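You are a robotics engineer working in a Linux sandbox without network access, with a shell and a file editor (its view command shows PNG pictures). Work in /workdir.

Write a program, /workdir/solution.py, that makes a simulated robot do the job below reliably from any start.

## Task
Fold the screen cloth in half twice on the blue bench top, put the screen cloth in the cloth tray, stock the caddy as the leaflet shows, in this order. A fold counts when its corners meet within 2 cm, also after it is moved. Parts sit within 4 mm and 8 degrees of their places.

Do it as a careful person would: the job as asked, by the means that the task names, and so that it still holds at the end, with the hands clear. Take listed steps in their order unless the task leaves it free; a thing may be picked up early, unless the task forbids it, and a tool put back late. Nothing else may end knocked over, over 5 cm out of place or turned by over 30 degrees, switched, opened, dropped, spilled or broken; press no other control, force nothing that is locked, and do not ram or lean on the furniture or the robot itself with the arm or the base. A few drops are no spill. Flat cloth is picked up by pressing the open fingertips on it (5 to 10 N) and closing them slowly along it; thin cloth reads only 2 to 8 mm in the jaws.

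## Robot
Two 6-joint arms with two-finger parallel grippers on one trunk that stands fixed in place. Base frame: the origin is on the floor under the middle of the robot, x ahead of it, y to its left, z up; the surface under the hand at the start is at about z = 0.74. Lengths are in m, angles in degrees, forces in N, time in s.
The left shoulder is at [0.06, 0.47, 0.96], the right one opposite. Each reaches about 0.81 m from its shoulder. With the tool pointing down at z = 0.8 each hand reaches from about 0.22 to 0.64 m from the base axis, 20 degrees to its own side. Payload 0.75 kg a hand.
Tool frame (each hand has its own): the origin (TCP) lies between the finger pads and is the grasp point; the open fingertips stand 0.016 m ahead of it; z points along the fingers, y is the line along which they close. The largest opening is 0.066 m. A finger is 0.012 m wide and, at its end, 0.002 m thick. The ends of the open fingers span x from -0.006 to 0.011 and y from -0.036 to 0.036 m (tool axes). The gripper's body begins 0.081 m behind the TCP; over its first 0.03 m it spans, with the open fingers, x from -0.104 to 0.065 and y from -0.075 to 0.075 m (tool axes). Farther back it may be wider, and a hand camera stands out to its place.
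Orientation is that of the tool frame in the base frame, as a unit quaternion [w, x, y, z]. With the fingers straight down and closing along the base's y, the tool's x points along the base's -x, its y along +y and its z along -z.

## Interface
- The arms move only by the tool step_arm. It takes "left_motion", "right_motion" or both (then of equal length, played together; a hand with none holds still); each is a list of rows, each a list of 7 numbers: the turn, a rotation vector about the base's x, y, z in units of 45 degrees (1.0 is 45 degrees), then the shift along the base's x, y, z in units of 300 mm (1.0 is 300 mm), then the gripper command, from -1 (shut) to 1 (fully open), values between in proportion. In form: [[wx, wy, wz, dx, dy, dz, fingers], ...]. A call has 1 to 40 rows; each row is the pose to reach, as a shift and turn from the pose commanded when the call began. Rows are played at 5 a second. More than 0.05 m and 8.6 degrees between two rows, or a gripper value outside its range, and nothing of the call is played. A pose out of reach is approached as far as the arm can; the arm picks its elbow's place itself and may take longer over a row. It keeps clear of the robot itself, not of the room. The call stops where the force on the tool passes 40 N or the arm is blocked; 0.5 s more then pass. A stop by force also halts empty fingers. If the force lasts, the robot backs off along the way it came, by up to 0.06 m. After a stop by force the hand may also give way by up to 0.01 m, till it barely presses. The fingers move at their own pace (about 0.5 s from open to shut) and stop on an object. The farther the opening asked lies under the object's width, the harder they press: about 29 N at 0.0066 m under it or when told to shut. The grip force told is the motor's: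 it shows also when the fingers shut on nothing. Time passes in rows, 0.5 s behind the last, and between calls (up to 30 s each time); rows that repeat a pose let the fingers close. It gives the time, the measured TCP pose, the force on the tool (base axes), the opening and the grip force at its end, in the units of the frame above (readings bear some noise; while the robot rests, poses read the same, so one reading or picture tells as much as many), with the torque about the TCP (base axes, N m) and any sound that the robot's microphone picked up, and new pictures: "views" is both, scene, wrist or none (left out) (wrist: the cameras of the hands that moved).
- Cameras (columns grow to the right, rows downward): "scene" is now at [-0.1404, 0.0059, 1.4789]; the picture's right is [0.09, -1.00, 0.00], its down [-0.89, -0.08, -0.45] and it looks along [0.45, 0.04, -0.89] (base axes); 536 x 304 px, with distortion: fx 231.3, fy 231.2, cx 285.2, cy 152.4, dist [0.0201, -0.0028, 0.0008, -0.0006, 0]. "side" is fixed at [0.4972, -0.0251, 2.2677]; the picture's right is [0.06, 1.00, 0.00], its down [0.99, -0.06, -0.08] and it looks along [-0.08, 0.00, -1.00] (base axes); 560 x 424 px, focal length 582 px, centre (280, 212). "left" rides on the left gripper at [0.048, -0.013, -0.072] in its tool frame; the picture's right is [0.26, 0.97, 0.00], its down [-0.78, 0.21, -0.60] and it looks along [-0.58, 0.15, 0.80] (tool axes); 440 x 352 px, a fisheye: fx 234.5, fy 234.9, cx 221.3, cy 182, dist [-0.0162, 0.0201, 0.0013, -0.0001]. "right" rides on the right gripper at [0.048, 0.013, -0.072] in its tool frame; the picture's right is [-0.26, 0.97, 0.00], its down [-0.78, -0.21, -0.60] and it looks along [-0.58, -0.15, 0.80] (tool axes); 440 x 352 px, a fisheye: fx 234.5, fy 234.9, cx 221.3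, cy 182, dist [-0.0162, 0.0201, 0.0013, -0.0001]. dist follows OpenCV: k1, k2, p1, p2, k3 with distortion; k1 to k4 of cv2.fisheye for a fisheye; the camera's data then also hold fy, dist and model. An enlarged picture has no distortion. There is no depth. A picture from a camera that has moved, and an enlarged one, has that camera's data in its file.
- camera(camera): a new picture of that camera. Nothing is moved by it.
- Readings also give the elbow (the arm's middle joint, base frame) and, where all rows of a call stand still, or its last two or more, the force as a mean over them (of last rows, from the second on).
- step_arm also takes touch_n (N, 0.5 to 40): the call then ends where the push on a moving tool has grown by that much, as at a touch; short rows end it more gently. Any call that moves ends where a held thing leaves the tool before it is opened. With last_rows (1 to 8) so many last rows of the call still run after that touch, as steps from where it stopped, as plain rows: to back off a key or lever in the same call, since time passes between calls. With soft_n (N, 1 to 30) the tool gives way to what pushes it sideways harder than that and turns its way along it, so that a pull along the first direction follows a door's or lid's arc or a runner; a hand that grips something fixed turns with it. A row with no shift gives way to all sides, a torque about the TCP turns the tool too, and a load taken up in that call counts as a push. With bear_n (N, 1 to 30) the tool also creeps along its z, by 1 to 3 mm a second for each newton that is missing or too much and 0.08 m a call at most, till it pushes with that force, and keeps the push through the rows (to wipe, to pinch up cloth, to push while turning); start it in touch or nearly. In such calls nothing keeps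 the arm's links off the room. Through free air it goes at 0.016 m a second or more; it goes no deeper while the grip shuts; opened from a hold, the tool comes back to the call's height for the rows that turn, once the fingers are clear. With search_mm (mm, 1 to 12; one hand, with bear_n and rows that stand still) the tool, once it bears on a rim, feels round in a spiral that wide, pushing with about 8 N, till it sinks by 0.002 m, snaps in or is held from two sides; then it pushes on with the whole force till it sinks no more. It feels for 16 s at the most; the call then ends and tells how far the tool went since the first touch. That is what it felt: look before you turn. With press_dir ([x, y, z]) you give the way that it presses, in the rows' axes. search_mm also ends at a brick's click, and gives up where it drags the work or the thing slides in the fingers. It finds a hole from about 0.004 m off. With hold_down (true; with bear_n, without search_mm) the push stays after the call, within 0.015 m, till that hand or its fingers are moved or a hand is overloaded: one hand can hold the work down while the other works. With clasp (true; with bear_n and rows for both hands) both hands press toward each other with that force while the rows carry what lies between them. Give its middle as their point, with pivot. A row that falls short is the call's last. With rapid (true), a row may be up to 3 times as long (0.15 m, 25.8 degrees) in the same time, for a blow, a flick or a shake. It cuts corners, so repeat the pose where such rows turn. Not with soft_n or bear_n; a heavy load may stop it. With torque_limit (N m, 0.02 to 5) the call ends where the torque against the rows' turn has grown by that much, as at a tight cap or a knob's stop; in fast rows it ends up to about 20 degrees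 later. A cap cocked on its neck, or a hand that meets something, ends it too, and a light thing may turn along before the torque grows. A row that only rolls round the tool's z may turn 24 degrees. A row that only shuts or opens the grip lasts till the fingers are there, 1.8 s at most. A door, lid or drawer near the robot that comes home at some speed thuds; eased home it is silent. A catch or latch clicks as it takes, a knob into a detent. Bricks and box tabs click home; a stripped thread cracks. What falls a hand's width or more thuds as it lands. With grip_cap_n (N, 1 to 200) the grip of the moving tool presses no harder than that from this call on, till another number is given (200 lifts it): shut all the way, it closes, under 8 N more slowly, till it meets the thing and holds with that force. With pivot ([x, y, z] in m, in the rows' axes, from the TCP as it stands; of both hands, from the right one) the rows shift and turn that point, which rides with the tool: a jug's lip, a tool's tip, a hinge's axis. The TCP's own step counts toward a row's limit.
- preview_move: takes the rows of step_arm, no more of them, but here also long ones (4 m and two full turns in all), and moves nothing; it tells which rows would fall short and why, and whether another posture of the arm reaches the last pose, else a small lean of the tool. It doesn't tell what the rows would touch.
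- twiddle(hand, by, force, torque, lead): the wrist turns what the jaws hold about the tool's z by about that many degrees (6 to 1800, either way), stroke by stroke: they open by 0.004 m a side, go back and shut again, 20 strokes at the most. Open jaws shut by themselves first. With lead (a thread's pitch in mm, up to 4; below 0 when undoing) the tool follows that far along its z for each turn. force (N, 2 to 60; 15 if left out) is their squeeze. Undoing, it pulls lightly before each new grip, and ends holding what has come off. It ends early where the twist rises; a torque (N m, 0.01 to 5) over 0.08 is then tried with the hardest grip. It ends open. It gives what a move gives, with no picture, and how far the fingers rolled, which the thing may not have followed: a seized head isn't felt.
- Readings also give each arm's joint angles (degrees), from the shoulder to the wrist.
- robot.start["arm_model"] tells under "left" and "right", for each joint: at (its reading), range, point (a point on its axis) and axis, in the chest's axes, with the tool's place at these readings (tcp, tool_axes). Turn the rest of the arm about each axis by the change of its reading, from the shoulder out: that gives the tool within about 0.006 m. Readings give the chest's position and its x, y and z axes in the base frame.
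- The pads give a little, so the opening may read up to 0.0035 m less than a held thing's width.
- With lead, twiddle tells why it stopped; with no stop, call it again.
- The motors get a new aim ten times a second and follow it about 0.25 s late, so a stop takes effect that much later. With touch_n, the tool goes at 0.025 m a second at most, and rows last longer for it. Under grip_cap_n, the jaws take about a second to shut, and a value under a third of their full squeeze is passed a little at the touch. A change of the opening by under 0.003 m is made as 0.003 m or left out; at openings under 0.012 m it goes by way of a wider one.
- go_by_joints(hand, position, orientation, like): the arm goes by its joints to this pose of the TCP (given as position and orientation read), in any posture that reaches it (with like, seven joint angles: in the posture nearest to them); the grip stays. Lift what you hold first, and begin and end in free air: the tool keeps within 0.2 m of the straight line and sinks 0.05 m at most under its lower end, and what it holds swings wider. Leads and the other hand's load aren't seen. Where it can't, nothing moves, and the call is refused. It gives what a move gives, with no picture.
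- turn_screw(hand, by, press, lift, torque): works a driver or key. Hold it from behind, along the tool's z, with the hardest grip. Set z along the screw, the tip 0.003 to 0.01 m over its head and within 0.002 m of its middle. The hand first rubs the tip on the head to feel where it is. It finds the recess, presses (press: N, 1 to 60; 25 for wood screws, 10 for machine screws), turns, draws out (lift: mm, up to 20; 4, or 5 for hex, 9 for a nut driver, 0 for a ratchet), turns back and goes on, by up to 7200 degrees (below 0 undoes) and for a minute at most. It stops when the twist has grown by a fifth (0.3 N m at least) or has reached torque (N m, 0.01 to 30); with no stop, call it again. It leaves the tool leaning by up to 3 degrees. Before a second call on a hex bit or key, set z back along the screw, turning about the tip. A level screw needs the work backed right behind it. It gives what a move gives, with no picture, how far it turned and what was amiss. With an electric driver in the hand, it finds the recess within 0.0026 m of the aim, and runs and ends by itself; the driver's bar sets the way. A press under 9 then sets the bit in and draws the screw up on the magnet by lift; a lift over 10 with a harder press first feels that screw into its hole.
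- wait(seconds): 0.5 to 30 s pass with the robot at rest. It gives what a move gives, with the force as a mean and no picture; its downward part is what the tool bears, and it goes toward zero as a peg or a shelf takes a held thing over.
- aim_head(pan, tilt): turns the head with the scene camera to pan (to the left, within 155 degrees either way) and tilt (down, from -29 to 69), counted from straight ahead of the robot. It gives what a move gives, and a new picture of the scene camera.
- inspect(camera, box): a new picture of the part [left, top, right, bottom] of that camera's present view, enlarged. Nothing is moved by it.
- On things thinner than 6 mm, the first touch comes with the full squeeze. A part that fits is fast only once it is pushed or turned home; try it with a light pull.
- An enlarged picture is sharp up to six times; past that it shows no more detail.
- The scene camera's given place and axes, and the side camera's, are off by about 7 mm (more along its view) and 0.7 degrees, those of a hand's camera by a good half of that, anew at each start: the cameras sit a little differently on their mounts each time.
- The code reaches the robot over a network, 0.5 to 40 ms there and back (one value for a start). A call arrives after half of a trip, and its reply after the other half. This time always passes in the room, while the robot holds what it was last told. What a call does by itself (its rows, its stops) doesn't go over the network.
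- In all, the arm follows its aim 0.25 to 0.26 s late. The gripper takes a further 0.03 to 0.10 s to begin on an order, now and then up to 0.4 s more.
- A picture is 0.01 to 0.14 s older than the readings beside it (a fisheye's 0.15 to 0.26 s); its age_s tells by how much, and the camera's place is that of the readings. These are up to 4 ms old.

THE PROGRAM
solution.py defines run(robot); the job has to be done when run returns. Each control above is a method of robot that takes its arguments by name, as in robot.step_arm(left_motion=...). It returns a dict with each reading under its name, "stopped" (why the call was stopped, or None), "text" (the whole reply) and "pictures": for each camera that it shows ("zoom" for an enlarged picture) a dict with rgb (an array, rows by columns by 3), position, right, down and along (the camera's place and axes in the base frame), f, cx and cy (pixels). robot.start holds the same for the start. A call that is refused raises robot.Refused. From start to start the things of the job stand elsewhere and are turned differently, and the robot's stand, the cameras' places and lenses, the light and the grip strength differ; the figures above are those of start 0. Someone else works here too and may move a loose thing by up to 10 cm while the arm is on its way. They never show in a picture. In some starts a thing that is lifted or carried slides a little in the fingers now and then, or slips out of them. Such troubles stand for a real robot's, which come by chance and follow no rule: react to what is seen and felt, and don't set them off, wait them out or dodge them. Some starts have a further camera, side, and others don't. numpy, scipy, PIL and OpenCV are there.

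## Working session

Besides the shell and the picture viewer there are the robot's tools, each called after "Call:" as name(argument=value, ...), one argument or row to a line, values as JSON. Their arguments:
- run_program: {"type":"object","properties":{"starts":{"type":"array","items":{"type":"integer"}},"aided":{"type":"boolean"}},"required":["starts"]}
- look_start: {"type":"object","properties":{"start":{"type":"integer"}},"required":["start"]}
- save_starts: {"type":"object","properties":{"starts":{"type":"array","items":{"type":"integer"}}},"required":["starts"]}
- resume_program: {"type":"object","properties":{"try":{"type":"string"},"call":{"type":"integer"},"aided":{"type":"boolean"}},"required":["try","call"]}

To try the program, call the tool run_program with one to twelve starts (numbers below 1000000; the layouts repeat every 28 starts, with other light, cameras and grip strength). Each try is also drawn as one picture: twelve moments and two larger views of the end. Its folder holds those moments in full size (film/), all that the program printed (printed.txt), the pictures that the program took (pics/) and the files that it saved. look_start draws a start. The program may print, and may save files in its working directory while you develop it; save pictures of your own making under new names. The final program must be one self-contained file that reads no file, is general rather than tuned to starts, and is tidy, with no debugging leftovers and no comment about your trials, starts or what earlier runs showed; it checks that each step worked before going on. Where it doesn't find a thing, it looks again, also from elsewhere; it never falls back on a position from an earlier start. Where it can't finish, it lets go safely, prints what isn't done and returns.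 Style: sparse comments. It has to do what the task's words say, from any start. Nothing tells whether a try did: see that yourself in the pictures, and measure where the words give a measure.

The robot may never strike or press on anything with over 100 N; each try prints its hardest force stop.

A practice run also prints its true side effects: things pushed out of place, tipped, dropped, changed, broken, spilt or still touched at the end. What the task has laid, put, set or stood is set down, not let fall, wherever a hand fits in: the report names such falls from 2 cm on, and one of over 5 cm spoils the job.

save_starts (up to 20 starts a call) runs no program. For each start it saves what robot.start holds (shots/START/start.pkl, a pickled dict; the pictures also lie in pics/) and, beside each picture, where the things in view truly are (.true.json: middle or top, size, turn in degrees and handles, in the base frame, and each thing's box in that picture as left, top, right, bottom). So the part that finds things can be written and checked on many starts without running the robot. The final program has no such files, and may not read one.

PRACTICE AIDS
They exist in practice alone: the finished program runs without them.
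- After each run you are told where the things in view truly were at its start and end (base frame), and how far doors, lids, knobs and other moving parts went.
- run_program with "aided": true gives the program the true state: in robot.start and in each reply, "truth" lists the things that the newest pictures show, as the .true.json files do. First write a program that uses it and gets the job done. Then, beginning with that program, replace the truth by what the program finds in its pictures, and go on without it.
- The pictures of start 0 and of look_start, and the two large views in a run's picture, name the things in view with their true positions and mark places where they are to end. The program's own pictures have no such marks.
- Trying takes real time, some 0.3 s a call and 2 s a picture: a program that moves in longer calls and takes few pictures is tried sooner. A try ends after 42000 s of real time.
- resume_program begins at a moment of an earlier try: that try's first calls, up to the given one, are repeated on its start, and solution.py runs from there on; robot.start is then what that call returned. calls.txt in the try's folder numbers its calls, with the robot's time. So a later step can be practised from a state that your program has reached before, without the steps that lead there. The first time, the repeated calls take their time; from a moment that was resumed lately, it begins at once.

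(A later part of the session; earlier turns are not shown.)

```bash
cd /workdir; cat > tools/mont.py <<'E'
import sys,cv2,numpy as np
def mont(ims,cols,scale=1.0,labels=None):
    ims=[cv2.resize(i,None,fx=scale,fy=scale,interpolation=cv2.INTER_CUBIC if scale>1 else cv2.INTER_AREA) for i in ims]
    h=max(i.shape[0] for i in ims); w=max(i.shape[1] for i in ims)
    rows=(len(ims)+cols-1)//cols
    M=np.zeros((rows*h,cols*w,3),np.uint8)
    for k,i in enumerate(ims):
        r,c=divmod(k,cols); M[r*h:r*h+i.shape[0],c*w:c*w+i.shape[1]]=i
        if labels: cv2.putText(M,str(labels[k]),(c*w+3,r*h+14),0,0.5,(0,0,255),1)
    return M
if __name__=='__main__':
    out,cols,scale=sys.argv[1],int(sys.argv[2]),float(sys.argv[3]); fs=sys.argv[4:]
    cv2.imwrite(out,mont([cv2.imread(f) for f in fs],cols,scale,[ '/'.join(f.split('/')[-3::2]) for f in fs]))
E
python3 tools/mont.py v/a.png 3 1 shots/{0,1,2,3,4,5,6,7,8}/pics/000_side.png; python3 tools/mont.py v/b.png 3 1 shots/{0,1,2,3,4,5,6,7,8,9,10,11}/pics/000_scene.png
```

```text
(no output)
```

View /workdir/v/a.png

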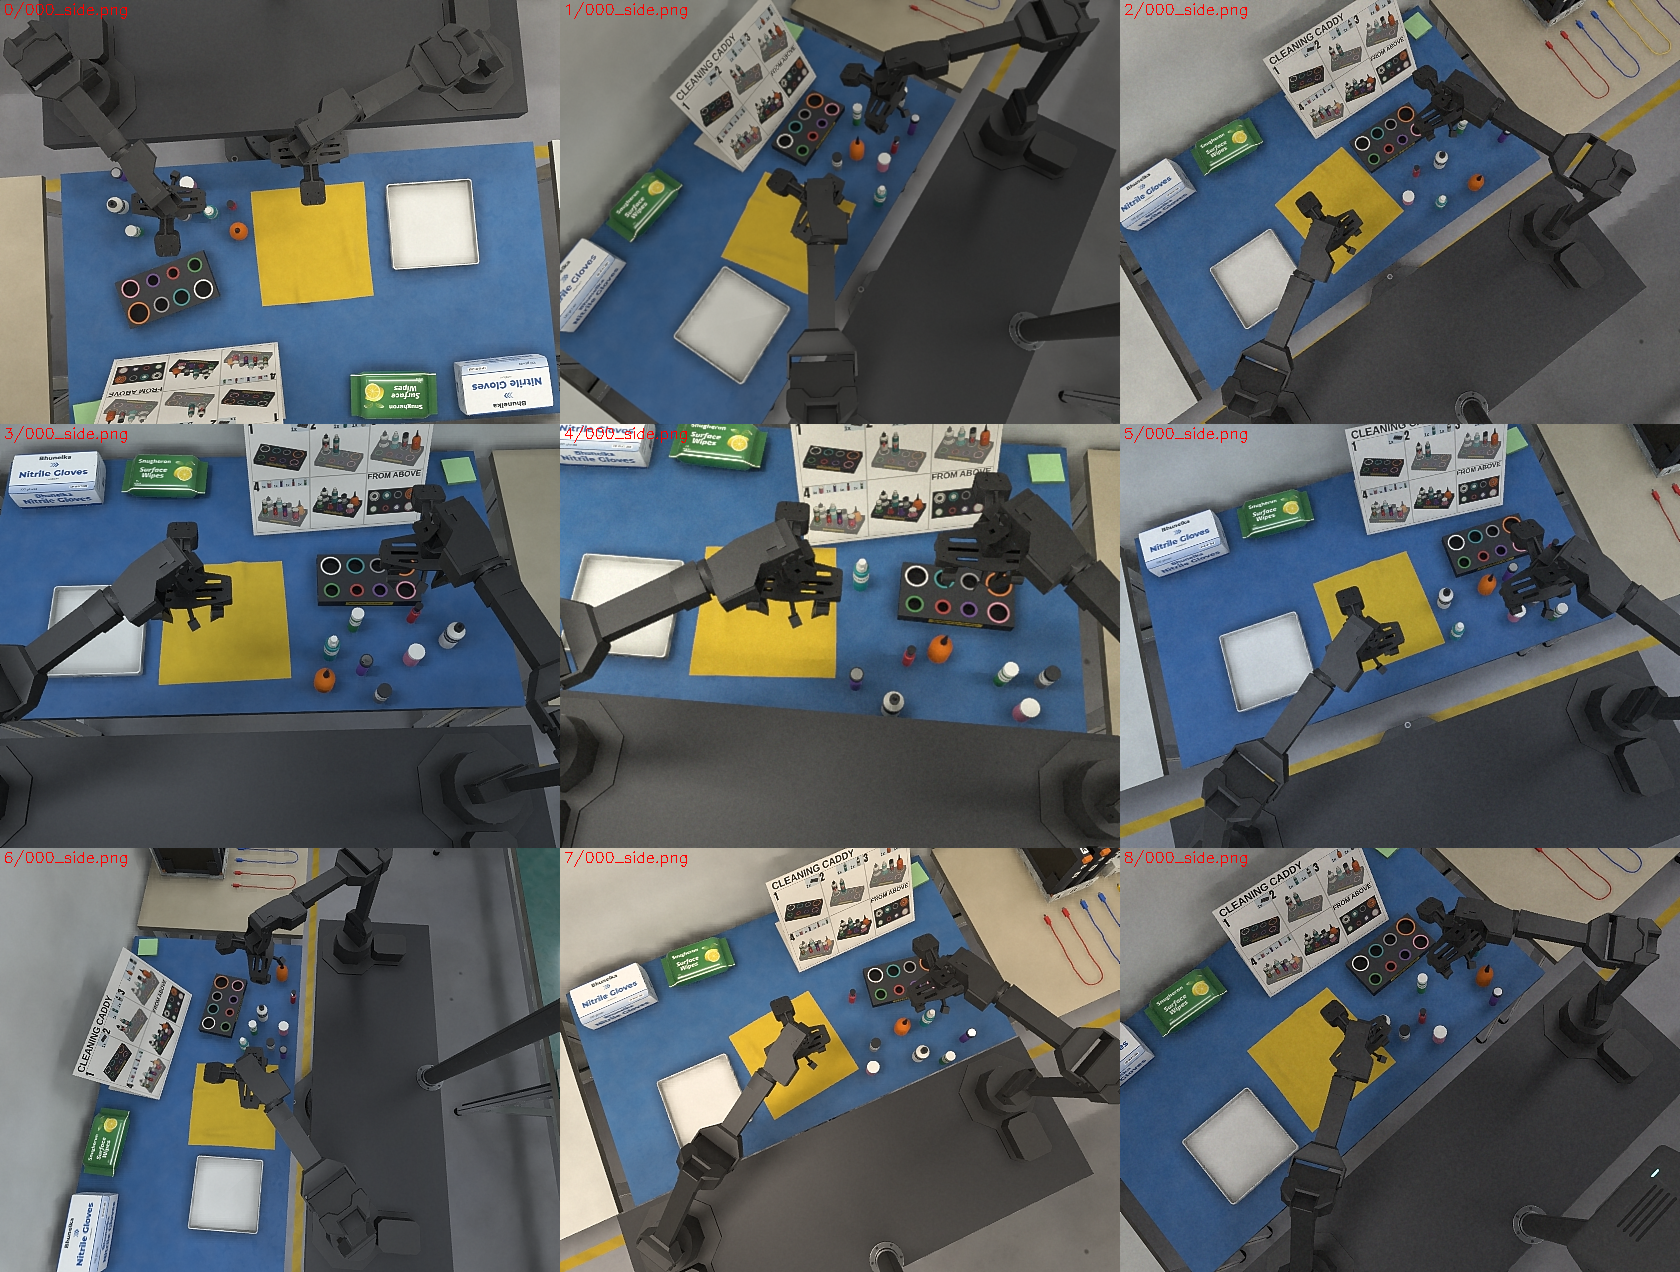

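View /workdir/v/b.png

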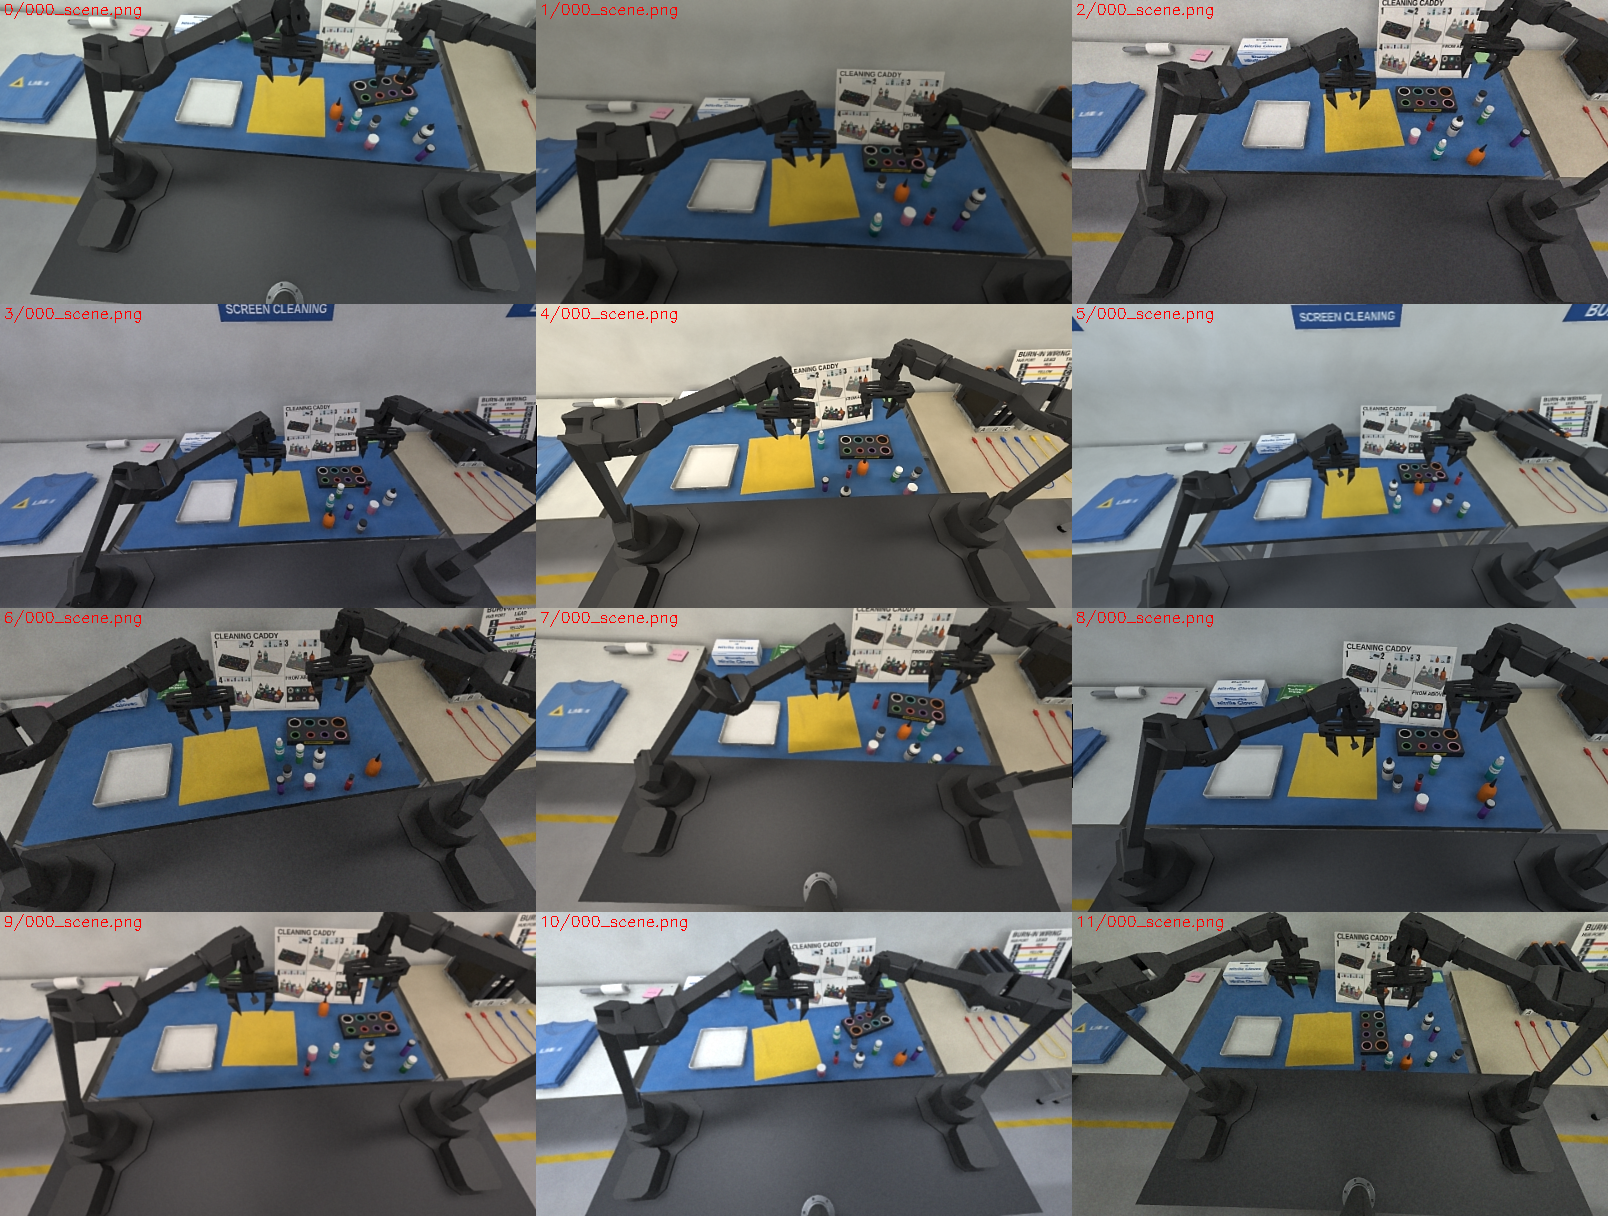

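```bash
cd /workdir; cat > solution.py <<'E'
import numpy as np, cv2, pickle
from scipy.spatial.transform import Rotation as Rot
def proj(p,P):
    d=np.asarray(P)-p['position']; x,y,z=d@p['right'],d@p['down'],d@p['along']
    return p['cx']+p['f']*x/z,p['cy']+p['f']*y/z
def run(robot):
    s=robot.start
    print({k:v for k,v in s.items() if k not in('pictures','text','arm_model')})
    def rows(h,r,tgt,n):
        d=(np.array(tgt)-np.array(r[h+'_position']))/0.3
        return [[0,0,0,*(d*(i+1)/n),1] for i in range(n)]
    r=robot.step_arm(left_motion=rows('left',s,[0.35,0.55,1.05],16),right_motion=rows('right',s,[0.3,-0.65,1.05],16),views='both')
    print(r['text'])
    r=robot.aim_head(pan=-10,tilt=50)
    print(r['text'])
    p=r['pictures']['scene']
    for P,w in [([0.8,-0.27,0.88],60),([0.8,-0.27,0.88],30),([0.56,-0.3,0.76],45),([0.35,-0.3,0.78],70),([0.46,0.0,0.74],70)]:
        u,v=proj(p,P)
        z=robot.inspect(camera='scene',box=[int(u-w),int(v-w*0.7),int(u+w),int(v+w*0.7)])
        print(z['text']); print({k:(v.shape if k=='rgb' else v) for k,v in z['pictures']['zoom'].items()})
    z=robot.inspect(camera='right',box=[120,100,320,260])
    print(z['text']); print({k:(v.shape if k=='rgb' else v) for k,v in z['pictures']['zoom'].items()})
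    z=robot.inspect(camera='right',box=[0,0,440,352])
    print(z['text']); print({k:(v.shape if k=='rgb' else v) for k,v in z['pictures']['zoom'].items()})
    z=robot.camera(camera='right')
    print(z['text']); print(z.keys())
E
```

```text
(no output)
```

Call:
run_program(
  starts=[2],
  aided=true,
)

```text
start 2: the program ran to its end; ended at 5 s after 10 calls; force stops 0; side effects: none; picture: runs/003_start2/film.png
truly, at the start (base frame, m): screen cloth middle [0.481, -0.008, 0.741], its own corners [[0.313, 0.12, 0.741], [0.352, -0.175, 0.741], [0.647, -0.131, 0.742], [0.608, 0.154, 0.741]], 100% lying open; blue bench top top [0.585, -0.025, 0.74], turned -90.0 degrees; cloth tray inside top [0.435, 0.31, 0.744], turned -90.0 degrees; cleaning caddy middle [0.577, -0.279, 0.754], turned -90.0 degrees; solvent bottle middle [0.414, -0.362, 0.793], turned -158.0 degrees; screen spray middle [0.302, -0.28, 0.794], turned 130.0 degrees; finger cot tube middle [0.563, -0.492, 0.775], turned -1.0 degrees; air blower middle [0.291, -0.413, 0.794], turned 99.0 degrees; swab tube middle [0.467, -0.485, 0.783], turned -121.0 degrees; lens brush middle [0.428, -0.276, 0.78], turned -69.0 degrees; inspection torch middle [0.362, -0.579, 0.782], turned 43.0 degrees; sticker tub middle [0.374, -0.207, 0.769], turned -63.0 degrees; cloth tray middle [0.435, 0.31, 0.752], turned -90.0 degrees; leaflet middle [0.816, -0.284, 0.873], turned -89.0 degrees
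truly, at the end (base frame, m): screen cloth middle [0.481, -0.008, 0.741], its own corners [[0.313, 0.12, 0.741], [0.352, -0.175, 0.741], [0.647, -0.131, 0.742], [0.608, 0.154, 0.741]], 100% lying open; blue bench top top [0.585, -0.025, 0.74], turned -90.0 degrees; cloth tray inside top [0.435, 0.31, 0.744], turned -90.0 degrees; cleaning caddy middle [0.577, -0.279, 0.754], turned -90.0 degrees; solvent bottle middle [0.414, -0.362, 0.793], turned -158.0 degrees; screen spray middle [0.302, -0.28, 0.794], turned 130.0 degrees; finger cot tube middle [0.563, -0.492, 0.775], turned -1.0 degrees; air blower middle [0.291, -0.413, 0.794], turned 99.0 degrees; swab tube middle [0.467, -0.485, 0.783], turned -121.0 degrees; lens brush middle [0.428, -0.276, 0.78], turned -69.0 degrees; inspection torch middle [0.362, -0.579, 0.782], turned 43.0 degrees; sticker tub middle [0.374, -0.207, 0.769], turned -63.0 degrees; cloth tray middle [0.435, 0.31, 0.752], turned -90.0 degrees
 [-0.22, -0.15, -0.03]
right_finger_gap: 0.0661
right_grip_force: 0.0
right_joint angles: [-36.9, -11.1, 0.0, 103.4, 0.3, 88.0, -37.0]
right_elbow: [0.0599, -0.47, 1.2659]
chest position: [-0.0001, -0.0, 0.9598]
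chest axes: [[1.0, 0.0, 0.0], [0.0, 1.0, 0.0], [0.0, 0.0, 1.0]]
head pan, tilt: [-10.0, 50.1]
3.66 times; it has an f, cx and cy of its own
{'position': array([-0.1261, -0.0143,  1.4957]), 'right': array([-0.1741, -0.9847,  0.    ]), 'down': array([-0.7553,  0.1335, -0.6416]), 'along': array([ 0.6318, -0.1117, -0.767 ]), 'f': 849.2, 'cx': 199.3, 'cy': 417.2, 'age_s': 0.037, 'rgb': (306, 536, 3)}
7.31 times; it has an f, cx and cy of its own
{'position': array([-0.1261, -0.0143,  1.4957]), 'right': array([-0.1741, -0.9847,  0.    ]), 'down': array([-0.7553,  0.1335, -0.6416]), 'along': array([ 0.6318, -0.1117, -0.767 ]), 'f': 1696.8, 'cx': 130.9, 'cy': 681.8, 'age_s': 0.023, 'rgb': (306, 536, 3)}
4.86 times; it has an f, cx and cy of its own
{'position': array([-0.1261, -0.0143,  1.4957]), 'right': array([-0.1741, -0.9847,  0.    ]), 'down': array([-0.7553,  0.1336, -0.6417]), 'along': array([ 0.6319, -0.1117, -0.767 ]), 'f': 1128.2, 'cx': 94.3, 'cy': 249.6, 'age_s': 0.043, 'rgb': (306, 536, 3)}
3.13 times; it has an f, cx and cy of its own
{'position': array([-0.1261, -0.0143,  1.4957]), 'right': array([-0.1741, -0.9847,  0.    ]), 'down': array([-0.7553,  0.1336, -0.6417]), 'along': array([ 0.6319, -0.1117, -0.767 ]), 'f': 726.0, 'cx': 106.7, 'cy': 104.4, 'age_s': 0.02, 'rgb': (306, 536, 3)}
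3.13 times; it has an f, cx and cy of its own
{'position': array([-0.1261, -0.0143,  1.4957]), 'right': array([-0.1741, -0.9847,  0.    ]), 'down': array([-0.7553,  0.1336, -0.6417]), 'along': array([ 0.6319, -0.1117, -0.767 ]), 'f': 726.0, 'cx': 358.5, 'cy': 120.0, 'age_s': 0.04, 'rgb': (306, 536, 3)}
1.97 times; it has an f, cx and cy of its own
{'position': array([ 0.2527, -0.6358,  1.1266]), 'right': array([0.2543, 0.9671, 0.007 ]), 'down': array([ 0.7768, -0.2086,  0.5943]), 'along': array([ 0.5762, -0.1457, -0.8042]), 'f': 461.0, 'cx': 223.0, 'cy': 224.5, 'age_s': 0.23, 'rgb': (440, 440, 3)}
0.44 times; it has an f, cx and cy of its own
{'position': array([ 0.2527, -0.6358,  1.1266]), 'right': array([0.2543, 0.9671, 0.007 ]), 'down': array([ 0.7768, -0.2086,  0.5943]), 'along': array([ 0.5762, -0.1457, -0.8042]), 'f': 102.6, 'cx': 219.8, 'cy': 219.8, 'age_s': 0.216, 'rgb': (440, 440, 3)}
taken
dict_keys(['stopped', 'text', 'taken', 'truth', 'pictures'])
```

```bash
cd /workdir; ls -R runs/003_start2; cat runs/003_start2/calls.txt | cut -c1-200; cat runs/003_start2/printed.txt | cut -c1-1500 | head -50
```

```text
runs/003_start2:
calls.txt
film
film.png
pics
printed.txt
solution.py

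runs/003_start2/film:
00_0s.png
01_0s.png
02_4s.png
03_4s.png
04_4s.png
05_4s.png
06_5s.png
07_5s.png
08_5s.png
09_5s.png
10_5s.png
11_5s.png

runs/003_start2/pics:
000_left.json
000_left.png
000_right.json
000_right.png
000_scene.json
000_scene.png
000_side.json
000_side.png
001_left.json
001_left.png
001_right.json
001_right.png
001_scene.json
001_scene.png
002_scene.json
002_scene.png
003_zoom.json
003_zoom.png
004_zoom.json
004_zoom.png
005_zoom.json
005_zoom.png
006_zoom.json
006_zoom.png
007_zoom.json
007_zoom.png
008_zoom.json
008_zoom.png
009_zoom.json
009_zoom.png
010_right.json
010_right.png
1 3.7 s step_arm
2 4.9 s aim_head
3 4.9 s inspect
4 5.0 s inspect
5 5.0 s inspect
6 5.0 s inspect
7 5.0 s inspect
8 5.0 s inspect
9 5.0 s inspect
10 5.0 s camera
{'stopped': None, 'time_s': 0.0, 'left_position': [0.3525, 0.0297, 0.9555], 'left_orientation': [-0.005, 0.001, 1.0, 0.007], 'left_force': [0.7, -0.8, 0.4], 'left_ft_torque': [-0.03, 0.0, -0.04], 'left_finger_gap': 0.0661, 'left_grip_force': 0.1, 'left_joint angles': [56.4, 38.1, 0.0, 52.7, 0.0, 90.2, 56.3], 'left_elbow': [0.1881, 0.2772, 1.1588], 'right_position': [0.4356, -0.3416, 1.0089], 'right_orientation': [-0.004, -0.001, 1.0, -0.003], 'right_force': [-0.1, -0.4, -0.2], 'right_ft_torque': [-0.03, -0.02, 0.03], 'right_finger_gap': 0.0661, 'right_grip_force': 0.1, 'right_joint angles': [19.0, 8.2, 0.0, 89.4, -0.1, 83.0, 18.8], 'right_elbow': [0.156, -0.4369, 1.2481], 'chest position': [-0.0001, -0.0, 0.9598], 'chest axes': [[1.0, -0.0002, 0.0], [0.0002, 1.0, 0.0], [0.0, 0.0, 1.0]], 'head pan, tilt': [1.7, 58.7], 'truth': [{'name': 'screen cloth', 'centre': [0.481, -0.008, 0.741], 'corners': [[0.647, -0.131, 0.742], [0.608, 0.154, 0.741], [0.313, 0.12, 0.741], [0.352, -0.175, 0.741]], 'top_z': 0.75, 'own_corners':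 [[0.313, 0.12, 0.741], [0.352, -0.175, 0.741], [0.647, -0.131, 0.742], [0.608, 0.154, 0.741]], 'lies_open': 1.0}, {'name': 'blue bench top', 'top': [0.585, -0.025, 0.74], 'size': [1.24, 0.69], 'yaw': -90.0}, {'name': 'cloth tray inside', 'top': [0.435, 0.31, 0.744], 'size': [0.212, 0.212], 'yaw': -90.0}, {'name': 'cleaning caddy', 'centre': [0.577, -0.279, 0.754], 'size': [0.24, 0.125, 0.028], 'yaw': -90.0, 'tilt': 0, 'foot_top_z': [0.74, 0.768]}, {'name': 'solv
time_s: 3.7
left_position: [0.3472, 0.546, 1.0579]
left_orientation: [-0.003, 0.001, 1.0, -0.005]
left_force: [-9.7, -3.5, -8.0]
left_ft_torque: [0.11, -0.29, 0.02]
left_finger_gap: 0.0661
left_grip_force: 0.1
left_joint angles: [-15.2, -11.4, 0.0, 103.0, 0.5, 89.0, -15.4]
left_elbow: [0.0592, 0.47, 1.2659]
right_position: [0.3002, -0.6476, 1.0535]
right_orientation: [-0.001, -0.001, 1.0, 0.004]
right_force: [-7.1, 6.2, -5.3]
right_ft_torque: [-0.22, -0.15, -0.02]
right_finger_gap: 0.0661
right_grip_force: 0.2
right_joint angles: [-36.7, -11.2, 0.0, 103.5, 0.2, 88.0, -36.8]
right_elbow: [0.0599, -0.47, 1.2659]
left joints allow a turn about the tool's z of: [160.0, -190.0]
right joints allow a turn about the tool's z of: [210.0, -130.0]
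chest position: [-0.0001, -0.0, 0.9598]
chest axes: [[1.0, 0.0, 0.0], [0.0, 1.0, 0.0], [0.0, 0.0, 1.0]]
head pan, tilt: [1.7, 58.7]
time_s: 4.9
left_position: [0.3478, 0.5477, 1.0587]
left_orientation: [-0.003, 0.001, 1.0, -0.005]
left_force: [-9.8, -3.5, -7.1]
left_ft_torque: [0.15, -0.3, 0.06]
left_finger_gap: 0.0661
left_grip_force: 0.0
left_joint angles: [-15.5, -11.2, 0.0, 102.6, 0.5, 89.1, -15.6]
left_elbow: [0.0599, 0.47, 1.266]
right_position: [0.2997, -0.6489, 1.054]
right_orientation: [-0.001, -0.001, 1.0, 0.004]
right_force: [-6.2, 5.3, -5.3]
right_ft_torque: [-0.22, -0.15, -0.03]
right_finger_gap: 0.0661
right_grip_force: 0.0
right_joint angles: [-36.9, -11.1, 0.0, 103.4, 0.3, 88.0, -37.0]
right_elbow: [0.0599, -0.47, 1.2659]
chest position: [-0.0001, -0.0, 0.9598]
chest axes: [[1.0, 0.0, 0.0], [0.0, 1.0, 0.0], [0.0, 0.0, 1.0]]
head pan, tilt: [-10.0, 50.1]
3.66 times; it has an f, cx and cy of its own
{'position': array([-0.1261, -0.0143,  1.4957]), 'right': array([-0.1741, -0.9847,  0.    ]), 'down': array([-0.7553,  0.1335, -0.6416]), 'along': array([ 0.6318, -0.1117, -0.767 ]), 'f': 849.2, 'cx': 199.3, 'cy': 417.2, 'age_s': 0.037, 'rgb': (306, 536, 3)}
7.31 times; it has an f, cx and cy of its own
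{'position': array([-0.1261, -0.0143,  1.4957]), 'right': array([-0.1741, -0.9847,  0.    ]), 'down': array([-0.7553,  0.1335, -0.6416]), 'along': array([ 0.6318, -0.1117, -0.767 ]), 'f': 1696.8, 'cx': 130.9, 'cy': 681.8, 'age_s': 0.023, 'rgb': (306, 536, 3)}
4.86 times; it has an f, cx and cy of its own
{'position': array([-0.1261, -0.0143,  1.4957]), 'right': array([-0.1741, -0.9847,  0.    ]), 'down': array([-0.7553,  0.1336, -0.6417]), 'along': array([ 0.6319, -0.1117, -0.767 ]), 'f': 1128.2, 'cx': 94.3, 'cy': 249.6, 'age_s': 0.043, 'rgb': (306, 536, 3)}
3.13 times; it has an f, cx and cy of its own
```

View /workdir/runs/003_start2/film.png

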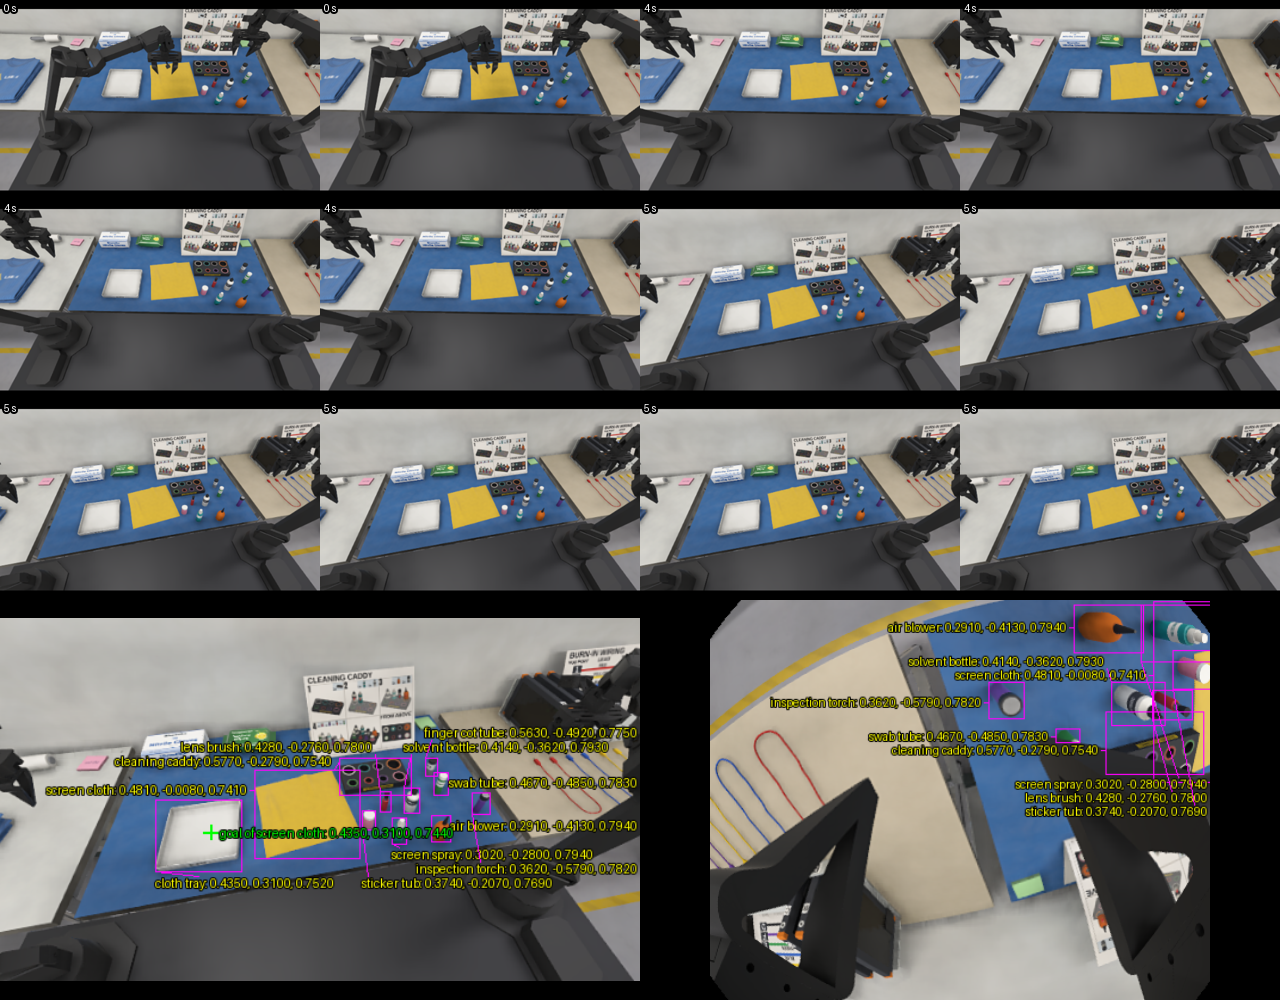

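```bash
cd /workdir; python3 tools/mont.py v/a.png 2 1.6 runs/003_start2/pics/00{3,4,5,6,7}_zoom.png runs/003_start2/pics/002_scene.png
```

```text
(no output)
```

View /workdir/v/a.png

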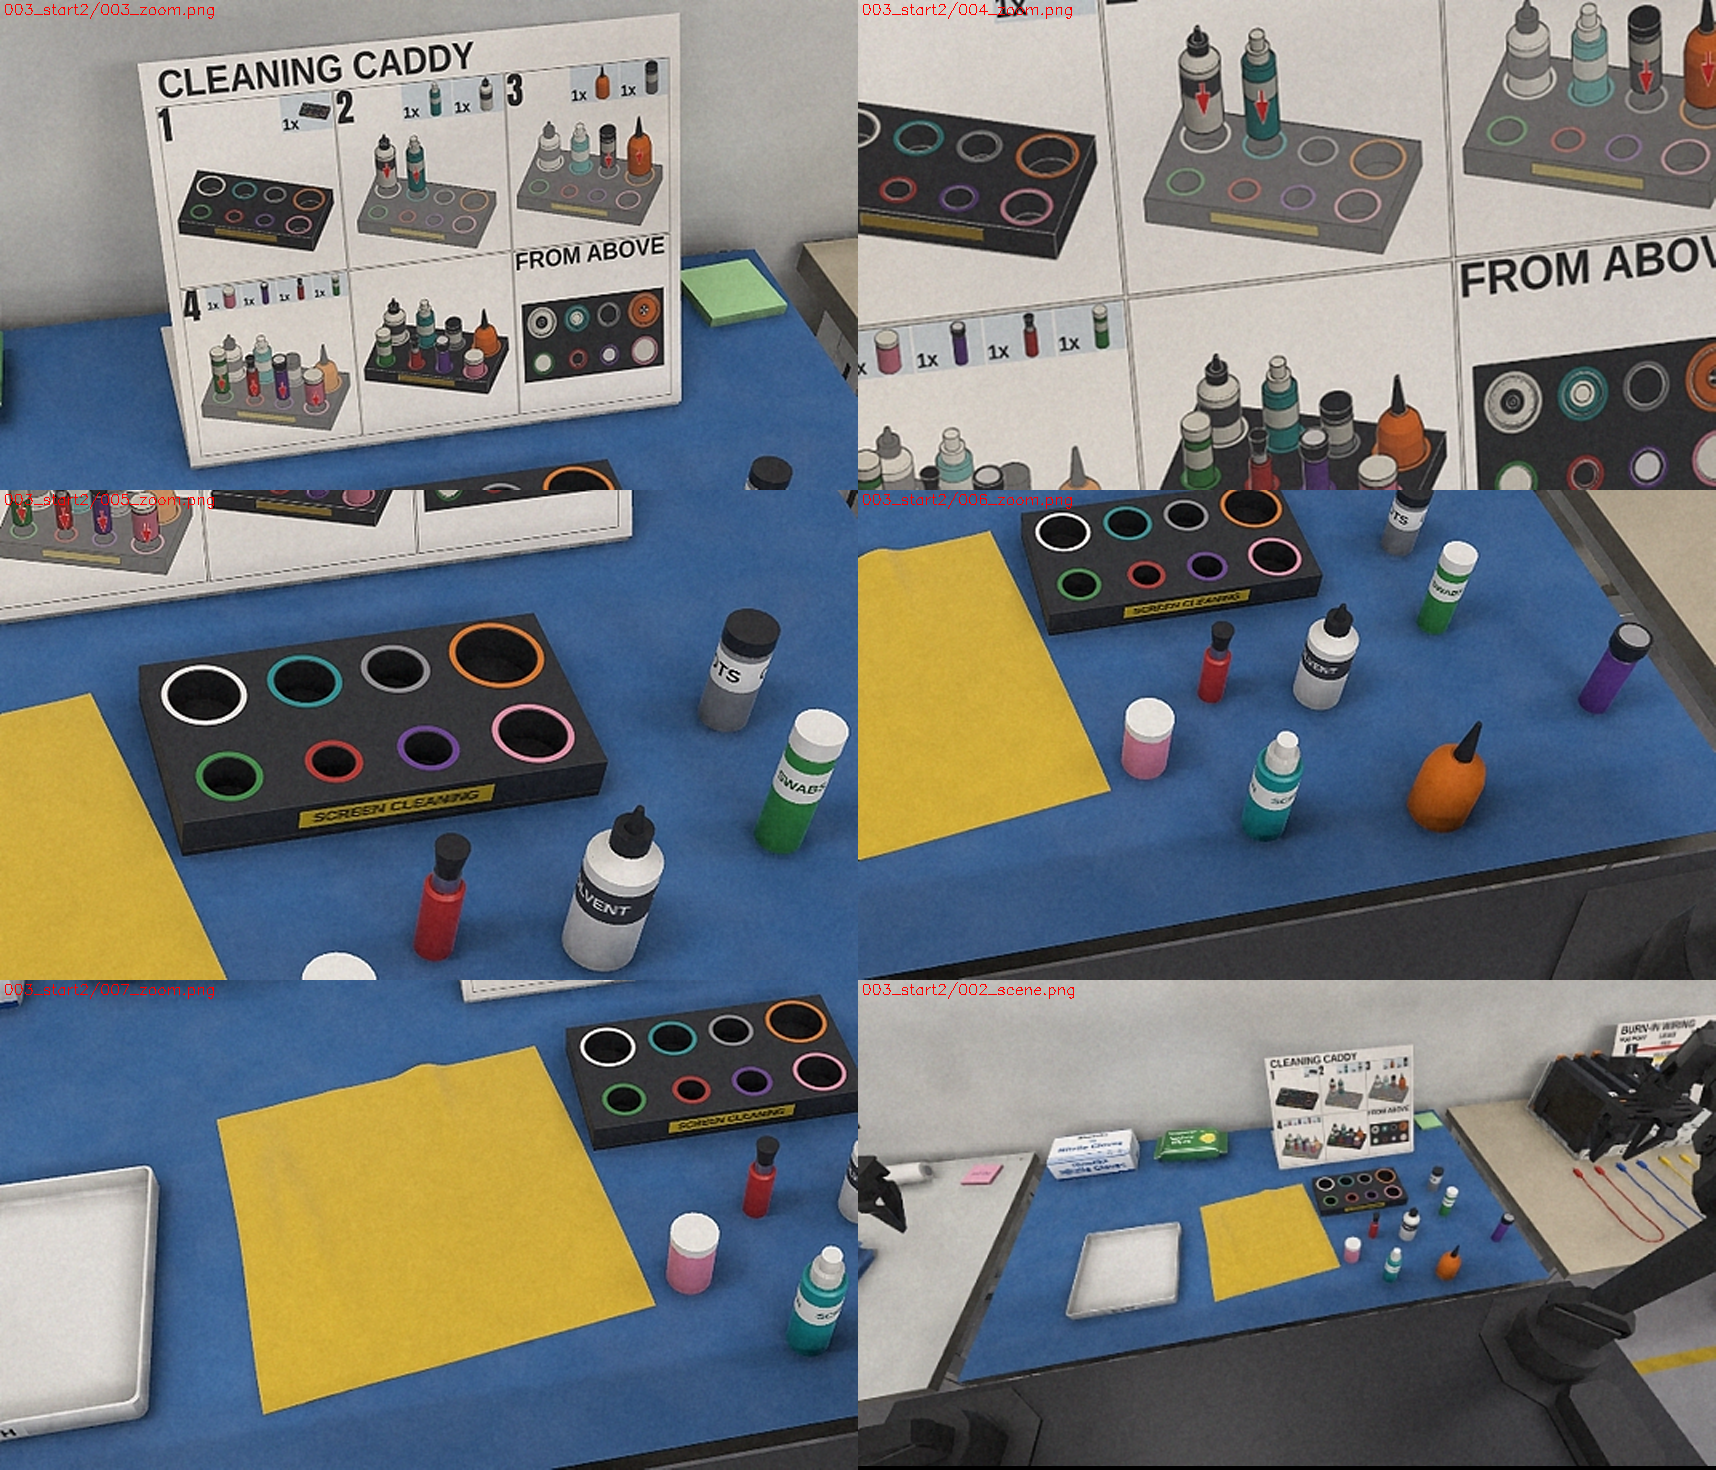

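```bash
cd /workdir; mkdir -p exp; cat > exp/lib.py <<'E'
import numpy as np, cv2, pickle, time, os
from scipy.spatial.transform import Rotation as Rot
np.set_printoptions(precision=4,suppress=True,linewidth=200)
SH={'left':np.array([0.06,0.47,0.96]),'right':np.array([0.06,-0.47,0.96])}
def q2R(q): return Rot.from_quat([q[1],q[2],q[3],q[0]]).as_matrix()
def rv(v): return Rot.from_rotvec(v).as_matrix()
def logR(R): return Rot.from_matrix(R).as_rotvec()
R0=np.diag([-1.,1,-1])
def tool(yaw,tilt=0):
    """yaw: heading of tool -x; tilt>0: fingers point along heading"""
    return rv([0,0,np.radians(yaw)])@rv([0,-np.radians(tilt),0])@R0
def proj(p,P):
    d=np.asarray(P)-p['position']; x,y,z=d@p['right'],d@p['down'],d@p['along']
    return p['cx']+p['f']*x/z,p['cy']+p['f']*y/z
class B:
    def __init__(s,robot):
        s.rb=robot; s.r=dict(robot.start); s.g={h:s.r[h+'_finger_gap']/0.033-1 for h in SH}
        for h in s.g: s.g[h]=float(np.clip(s.g[h],-1,1)) if s.r[h+'_grip_force']<5 else -1
        s.log=[]
    def upd(s,r):
        s.r.update(r); return r
    def pos(s,h): return np.array(s.r[h+'_position'])
    def R(s,h): return q2R(s.r[h+'_orientation'])
    def st(s,tag,*hs):
        for h in hs: print(f"{tag} t={s.r['time_s']} {h} p={s.pos(h)} F={s.r[h+'_force']} gap={s.r[h+'_finger_gap']} gf={s.r[h+'_grip_force']} stop={s.r['stopped']}")
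    def rows(s,h,poses):
        p0,Ra=s.pos(h),s.R(h)
        return [[*(logR(R@Ra.T)/(np.pi/4)),*((np.array(p)-p0)/0.3),float(g)] for p,R,g in poses]
    def go(s,step=0.035,hold=0,**kw):
        tg={h:kw.pop(h) for h in list(kw) if h in SH}
        n=1;T={}
        for h,t in tg.items():
            t=list(t)+[None]*(3-len(t)); p,R,g=t
            p=s.pos(h) if p is None else np.array(p,float); R=s.R(h) if R is None else R; g=s.g[h] if g is None else g
            w=logR(R@s.R(h).T); T[h]=(p-s.pos(h),w,g); s.g[h]=g
            n=max(n,int(np.ceil(np.linalg.norm(T[h][0])/step)),int(np.ceil(np.degrees(np.linalg.norm(w))/7)))
        a={h+'_motion':[[*(w*f/(np.pi/4)),*(d*f/0.3),g] for f in [(i+1)/n for i in range(n)]+[1]*hold] for h,(d,w,g) in T.items()}
        return s.upd(s.rb.step_arm(**a,**kw))
    def rel(s,n=1,hold=0,**kw):
        tg={h:kw.pop(h) for h in list(kw) if h in SH}; a={}
        for h,(d,g) in tg.items():
            g0=s.g[h]; g=g0 if g is None else g; s.g[h]=g
            a[h+'_motion']=[[0,0,0,*(np.array(d)*f/0.3),g0+(g-g0)*f] for f in [(i+1)/n for i in range(n)]+[1]*hold]
        return s.upd(s.rb.step_arm(**a,**kw))
    def traj(s,**kw):
        tg={h:kw.pop(h) for h in list(kw) if h in SH}; a={}
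        for h,ps in tg.items():
            a[h+'_motion']=s.rows(h,ps); s.g[h]=ps[-1][2]
        return s.upd(s.rb.step_arm(**a,**kw))
    def scene(s):
        r=s.rb.camera(camera='scene'); s.sc=r['pictures']['scene']; s.truth={t['name']:t for t in r.get('truth',[])}; return r
    def zoom(s,P,w):
        u,v=proj(s.sc,P)
        u=np.clip(u,w,536-w); v=np.clip(v,w*0.57,304-w*0.57)
        r=s.rb.inspect(camera='scene',box=[int(u-w),int(v-w*0.57),int(u+w),int(v+w*0.57)])
        s.truth={t['name']:t for t in r.get('truth',[])}
        return r['pictures']['zoom']
    def cloth(s,tag,w=90):
        s.zoom(s.cc,w); t=s.truth.get('screen cloth')
        print(tag,{k:v for k,v in t.items() if k not in('name','corners')} if t else None)
        if t: s.cc=np.array(t['centre']); return np.array(t['own_corners'])
    def init(s):
        s.truth={t['name']:t for t in s.r.get('truth',[])}; s.T0=s.truth; s.sc=s.r['pictures']['scene']
        if 'screen cloth' in s.truth: s.cc=np.array(s.truth['screen cloth']['centre'])
E
cat > tools/mk.sh <<'E'
#!/bin/sh
cat /workdir/exp/lib.py "$@" > /workdir/solution.py
E
chmod +x tools/mk.sh
cat > exp/e1.py <<'E'
def run(robot):
    print(os.getcwd(),os.listdir('.'))
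    b=B(robot); b.init(); t0=time.time()
    C=np.array(b.T0['screen cloth']['own_corners'])
    b.go(right=([0.3,-0.62,1.05],))
    r=b.upd(robot.aim_head(pan=5,tilt=50)); b.sc=r['pictures']['scene']
    c=C[0]+(C[2]-C[0])/np.linalg.norm(C[2]-C[0])*0.04
    b.go(left=([c[0],c[1],0.80],tool(-45),1),hold=2,views='wrist'); b.st('hover','left')
    b.zoom(b.pos('left'),45)
    for i in range(12):
        b.rel(left=([0,0,-0.005],None),n=1,hold=2); b.st('down','left')
    b.zoom(b.pos('left'),45)
    robot.camera(camera='left')
    b.rel(left=([0,0,0],-1),n=10,hold=3,views='wrist'); b.st('shut','left')
    b.zoom(b.pos('left'),45)
    b.rel(left=([0,0,0.08],None),n=8,hold=2,views='wrist'); b.st('lift','left')
    b.cloth('lift')
    print(time.time()-t0)
E
tools/mk.sh exp/e1.py
```

```text
(no output)
```

Call:
run_program(
  starts=[0],
  aided=true,
)

```text
start 0: the program ran to its end; ended at 31 s after 22 calls; force stops 0; side effects: cs cloth is still touched; picture: runs/004_start0/film.png
truly, at the start (base frame, m): screen cloth middle [0.464, 0.05, 0.741], its own corners [[0.311, 0.196, 0.741], [0.317, -0.102, 0.741], [0.616, -0.091, 0.742], [0.608, 0.198, 0.741]], 100% lying open; blue bench top top [0.585, 0.025, 0.74], turned -90.0 degrees; cloth tray inside top [0.435, 0.36, 0.744], turned -90.0 degrees; cleaning caddy middle [0.556, -0.33, 0.754], turned -74.0 degrees; solvent bottle middle [0.334, -0.441, 0.793], turned -14.0 degrees; screen spray middle [0.368, -0.203, 0.794], turned -9.0 degrees; finger cot tube middle [0.37, -0.274, 0.775], turned 73.0 degrees; air blower middle [0.42, -0.138, 0.794], turned -169.0 degrees; swab tube middle [0.404, -0.399, 0.783], turned 125.0 degrees; lens brush middle [0.353, -0.151, 0.78],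 turned 36.0 degrees; inspection torch middle [0.257, -0.43, 0.782], turned -157.0 degrees; sticker tub middle [0.292, -0.259, 0.769], turned 70.0 degrees
truly, at the end (base frame, m): screen cloth middle [0.451, 0.063, 0.751], its own corners [[0.306, 0.196, 0.811], [0.307, -0.068, 0.741], [0.606, -0.082, 0.741], [0.568, 0.212, 0.741]], 87% lying open; blue bench top top [0.585, 0.025, 0.74], turned -90.0 degrees; cloth tray inside top [0.435, 0.36, 0.744], turned -90.0 degrees; cleaning caddy middle [0.556, -0.33, 0.754], turned -74.0 degrees; solvent bottle middle [0.334, -0.441, 0.793], turned -14.0 degrees; screen spray middle [0.368, -0.203, 0.794], turned -9.0 degrees; finger cot tube middle [0.37, -0.274, 0.775], turned 73.0 degrees; air blower middle [0.42, -0.138, 0.794], turned -169.0 degrees; swab tube middle [0.404, -0.399, 0.783], turned 125.0 degrees; lens brush middle [0.353, -0.151, 0.78], turned 36.0 degrees; inspection torch middle [0.257, -0.43, 0.782], turned -157.0 degrees; sticker tub middle [0.292, -0.259, 0.769], turned 70.0 degrees; cloth tray middle [0.435, 0.36, 0.752], turned -90.0 degrees; red lead middle [0.392, -0.915, 0.742]
/workdir/runs/004_start0 ['.link', 'solution.py', 'printed.txt', 'pics']
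hover t=6.7 left p=[0.338  0.1693 0.81  ] F=[1.1, -2.9, 5.0] gap=0.066 gf=0.1 stop=None
down t=7.8 left p=[0.3386 0.1695 0.8043] F=[0.8, -1.5, 4.8] gap=0.066 gf=0.0 stop=None
down t=9.0 left p=[0.3384 0.1698 0.8002] F=[1.1, -3.0, 5.0] gap=0.066 gf=0.1 stop=None
down t=10.1 left p=[0.3385 0.1701 0.7954] F=[0.1, -2.0, 6.5] gap=0.066 gf=0.2 stop=None
down t=11.2 left p=[0.3379 0.1703 0.7897] F=[-1.6, 0.4, 5.3] gap=0.066 gf=0.0 stop=None
down t=12.3 left p=[0.3382 0.1702 0.785 ] F=[1.4, -2.1, 5.1] gap=0.066 gf=0.0 stop=None
down t=13.5 left p=[0.3383 0.1701 0.7797] F=[0.1, -0.7, 5.2] gap=0.066 gf=0.0 stop=None
down t=14.6 left p=[0.338  0.1702 0.7756] F=[2.0, -1.1, 4.5] gap=0.066 gf=0.1 stop=None
down t=15.7 left p=[0.3378 0.1707 0.7697] F=[-0.6, -0.3, 5.8] gap=0.066 gf=0.1 stop=None
down t=16.9 left p=[0.3378 0.171  0.7654] F=[-0.1, -0.6, 5.2] gap=0.066 gf=0.0 stop=None
down t=18.0 left p=[0.3381 0.1708 0.7606] F=[-0.7, -0.2, 4.9] gap=0.066 gf=0.1 stop=None
down t=19.1 left p=[0.3386 0.1707 0.7584] F=[-2.1, 1.4, 13.0] gap=0.0658 gf=0.2 stop=None
down t=20.2 left p=[0.3392 0.1698 0.758 ] F=[-1.4, 3.2, 21.7] gap=0.0658 gf=0.1 stop=None
shut t=28.7 left p=[0.3383 0.165  0.758 ] F=[-7.4, 2.6, 17.8] gap=0.006 gf=4.5 stop=None
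lift t=31.2 left p=[0.3327 0.1759 0.812 ] F=[0.6, -0.2, -9.0] gap=0.0022 gf=29.6 stop=None
lift {'centre': [0.451, 0.063, 0.751], 'top_z': 0.819, 'own_corners': [[0.306, 0.196, 0.811], [0.307, -0.068, 0.741], [0.606, -0.082, 0.741], [0.568, 0.212, 0.741]], 'lies_open': 0.87}
48.82095527648926
```

```bash
cd /workdir; ls runs/004_start0/pics/*.png; python3 tools/mont.py v/a.png 3 1.1 $(ls runs/004_start0/pics/*.png | grep -v 000_ | grep -v scene)
```

```text
runs/004_start0/pics/000_left.png
runs/004_start0/pics/000_right.png
runs/004_start0/pics/000_scene.png
runs/004_start0/pics/000_side.png
runs/004_start0/pics/002_scene.png
runs/004_start0/pics/003_left.png
runs/004_start0/pics/004_zoom.png
runs/004_start0/pics/020_zoom.png
runs/004_start0/pics/021_left.png
runs/004_start0/pics/022_left.png
runs/004_start0/pics/024_zoom.png
runs/004_start0/pics/025_left.png
runs/004_start0/pics/026_zoom.png
```

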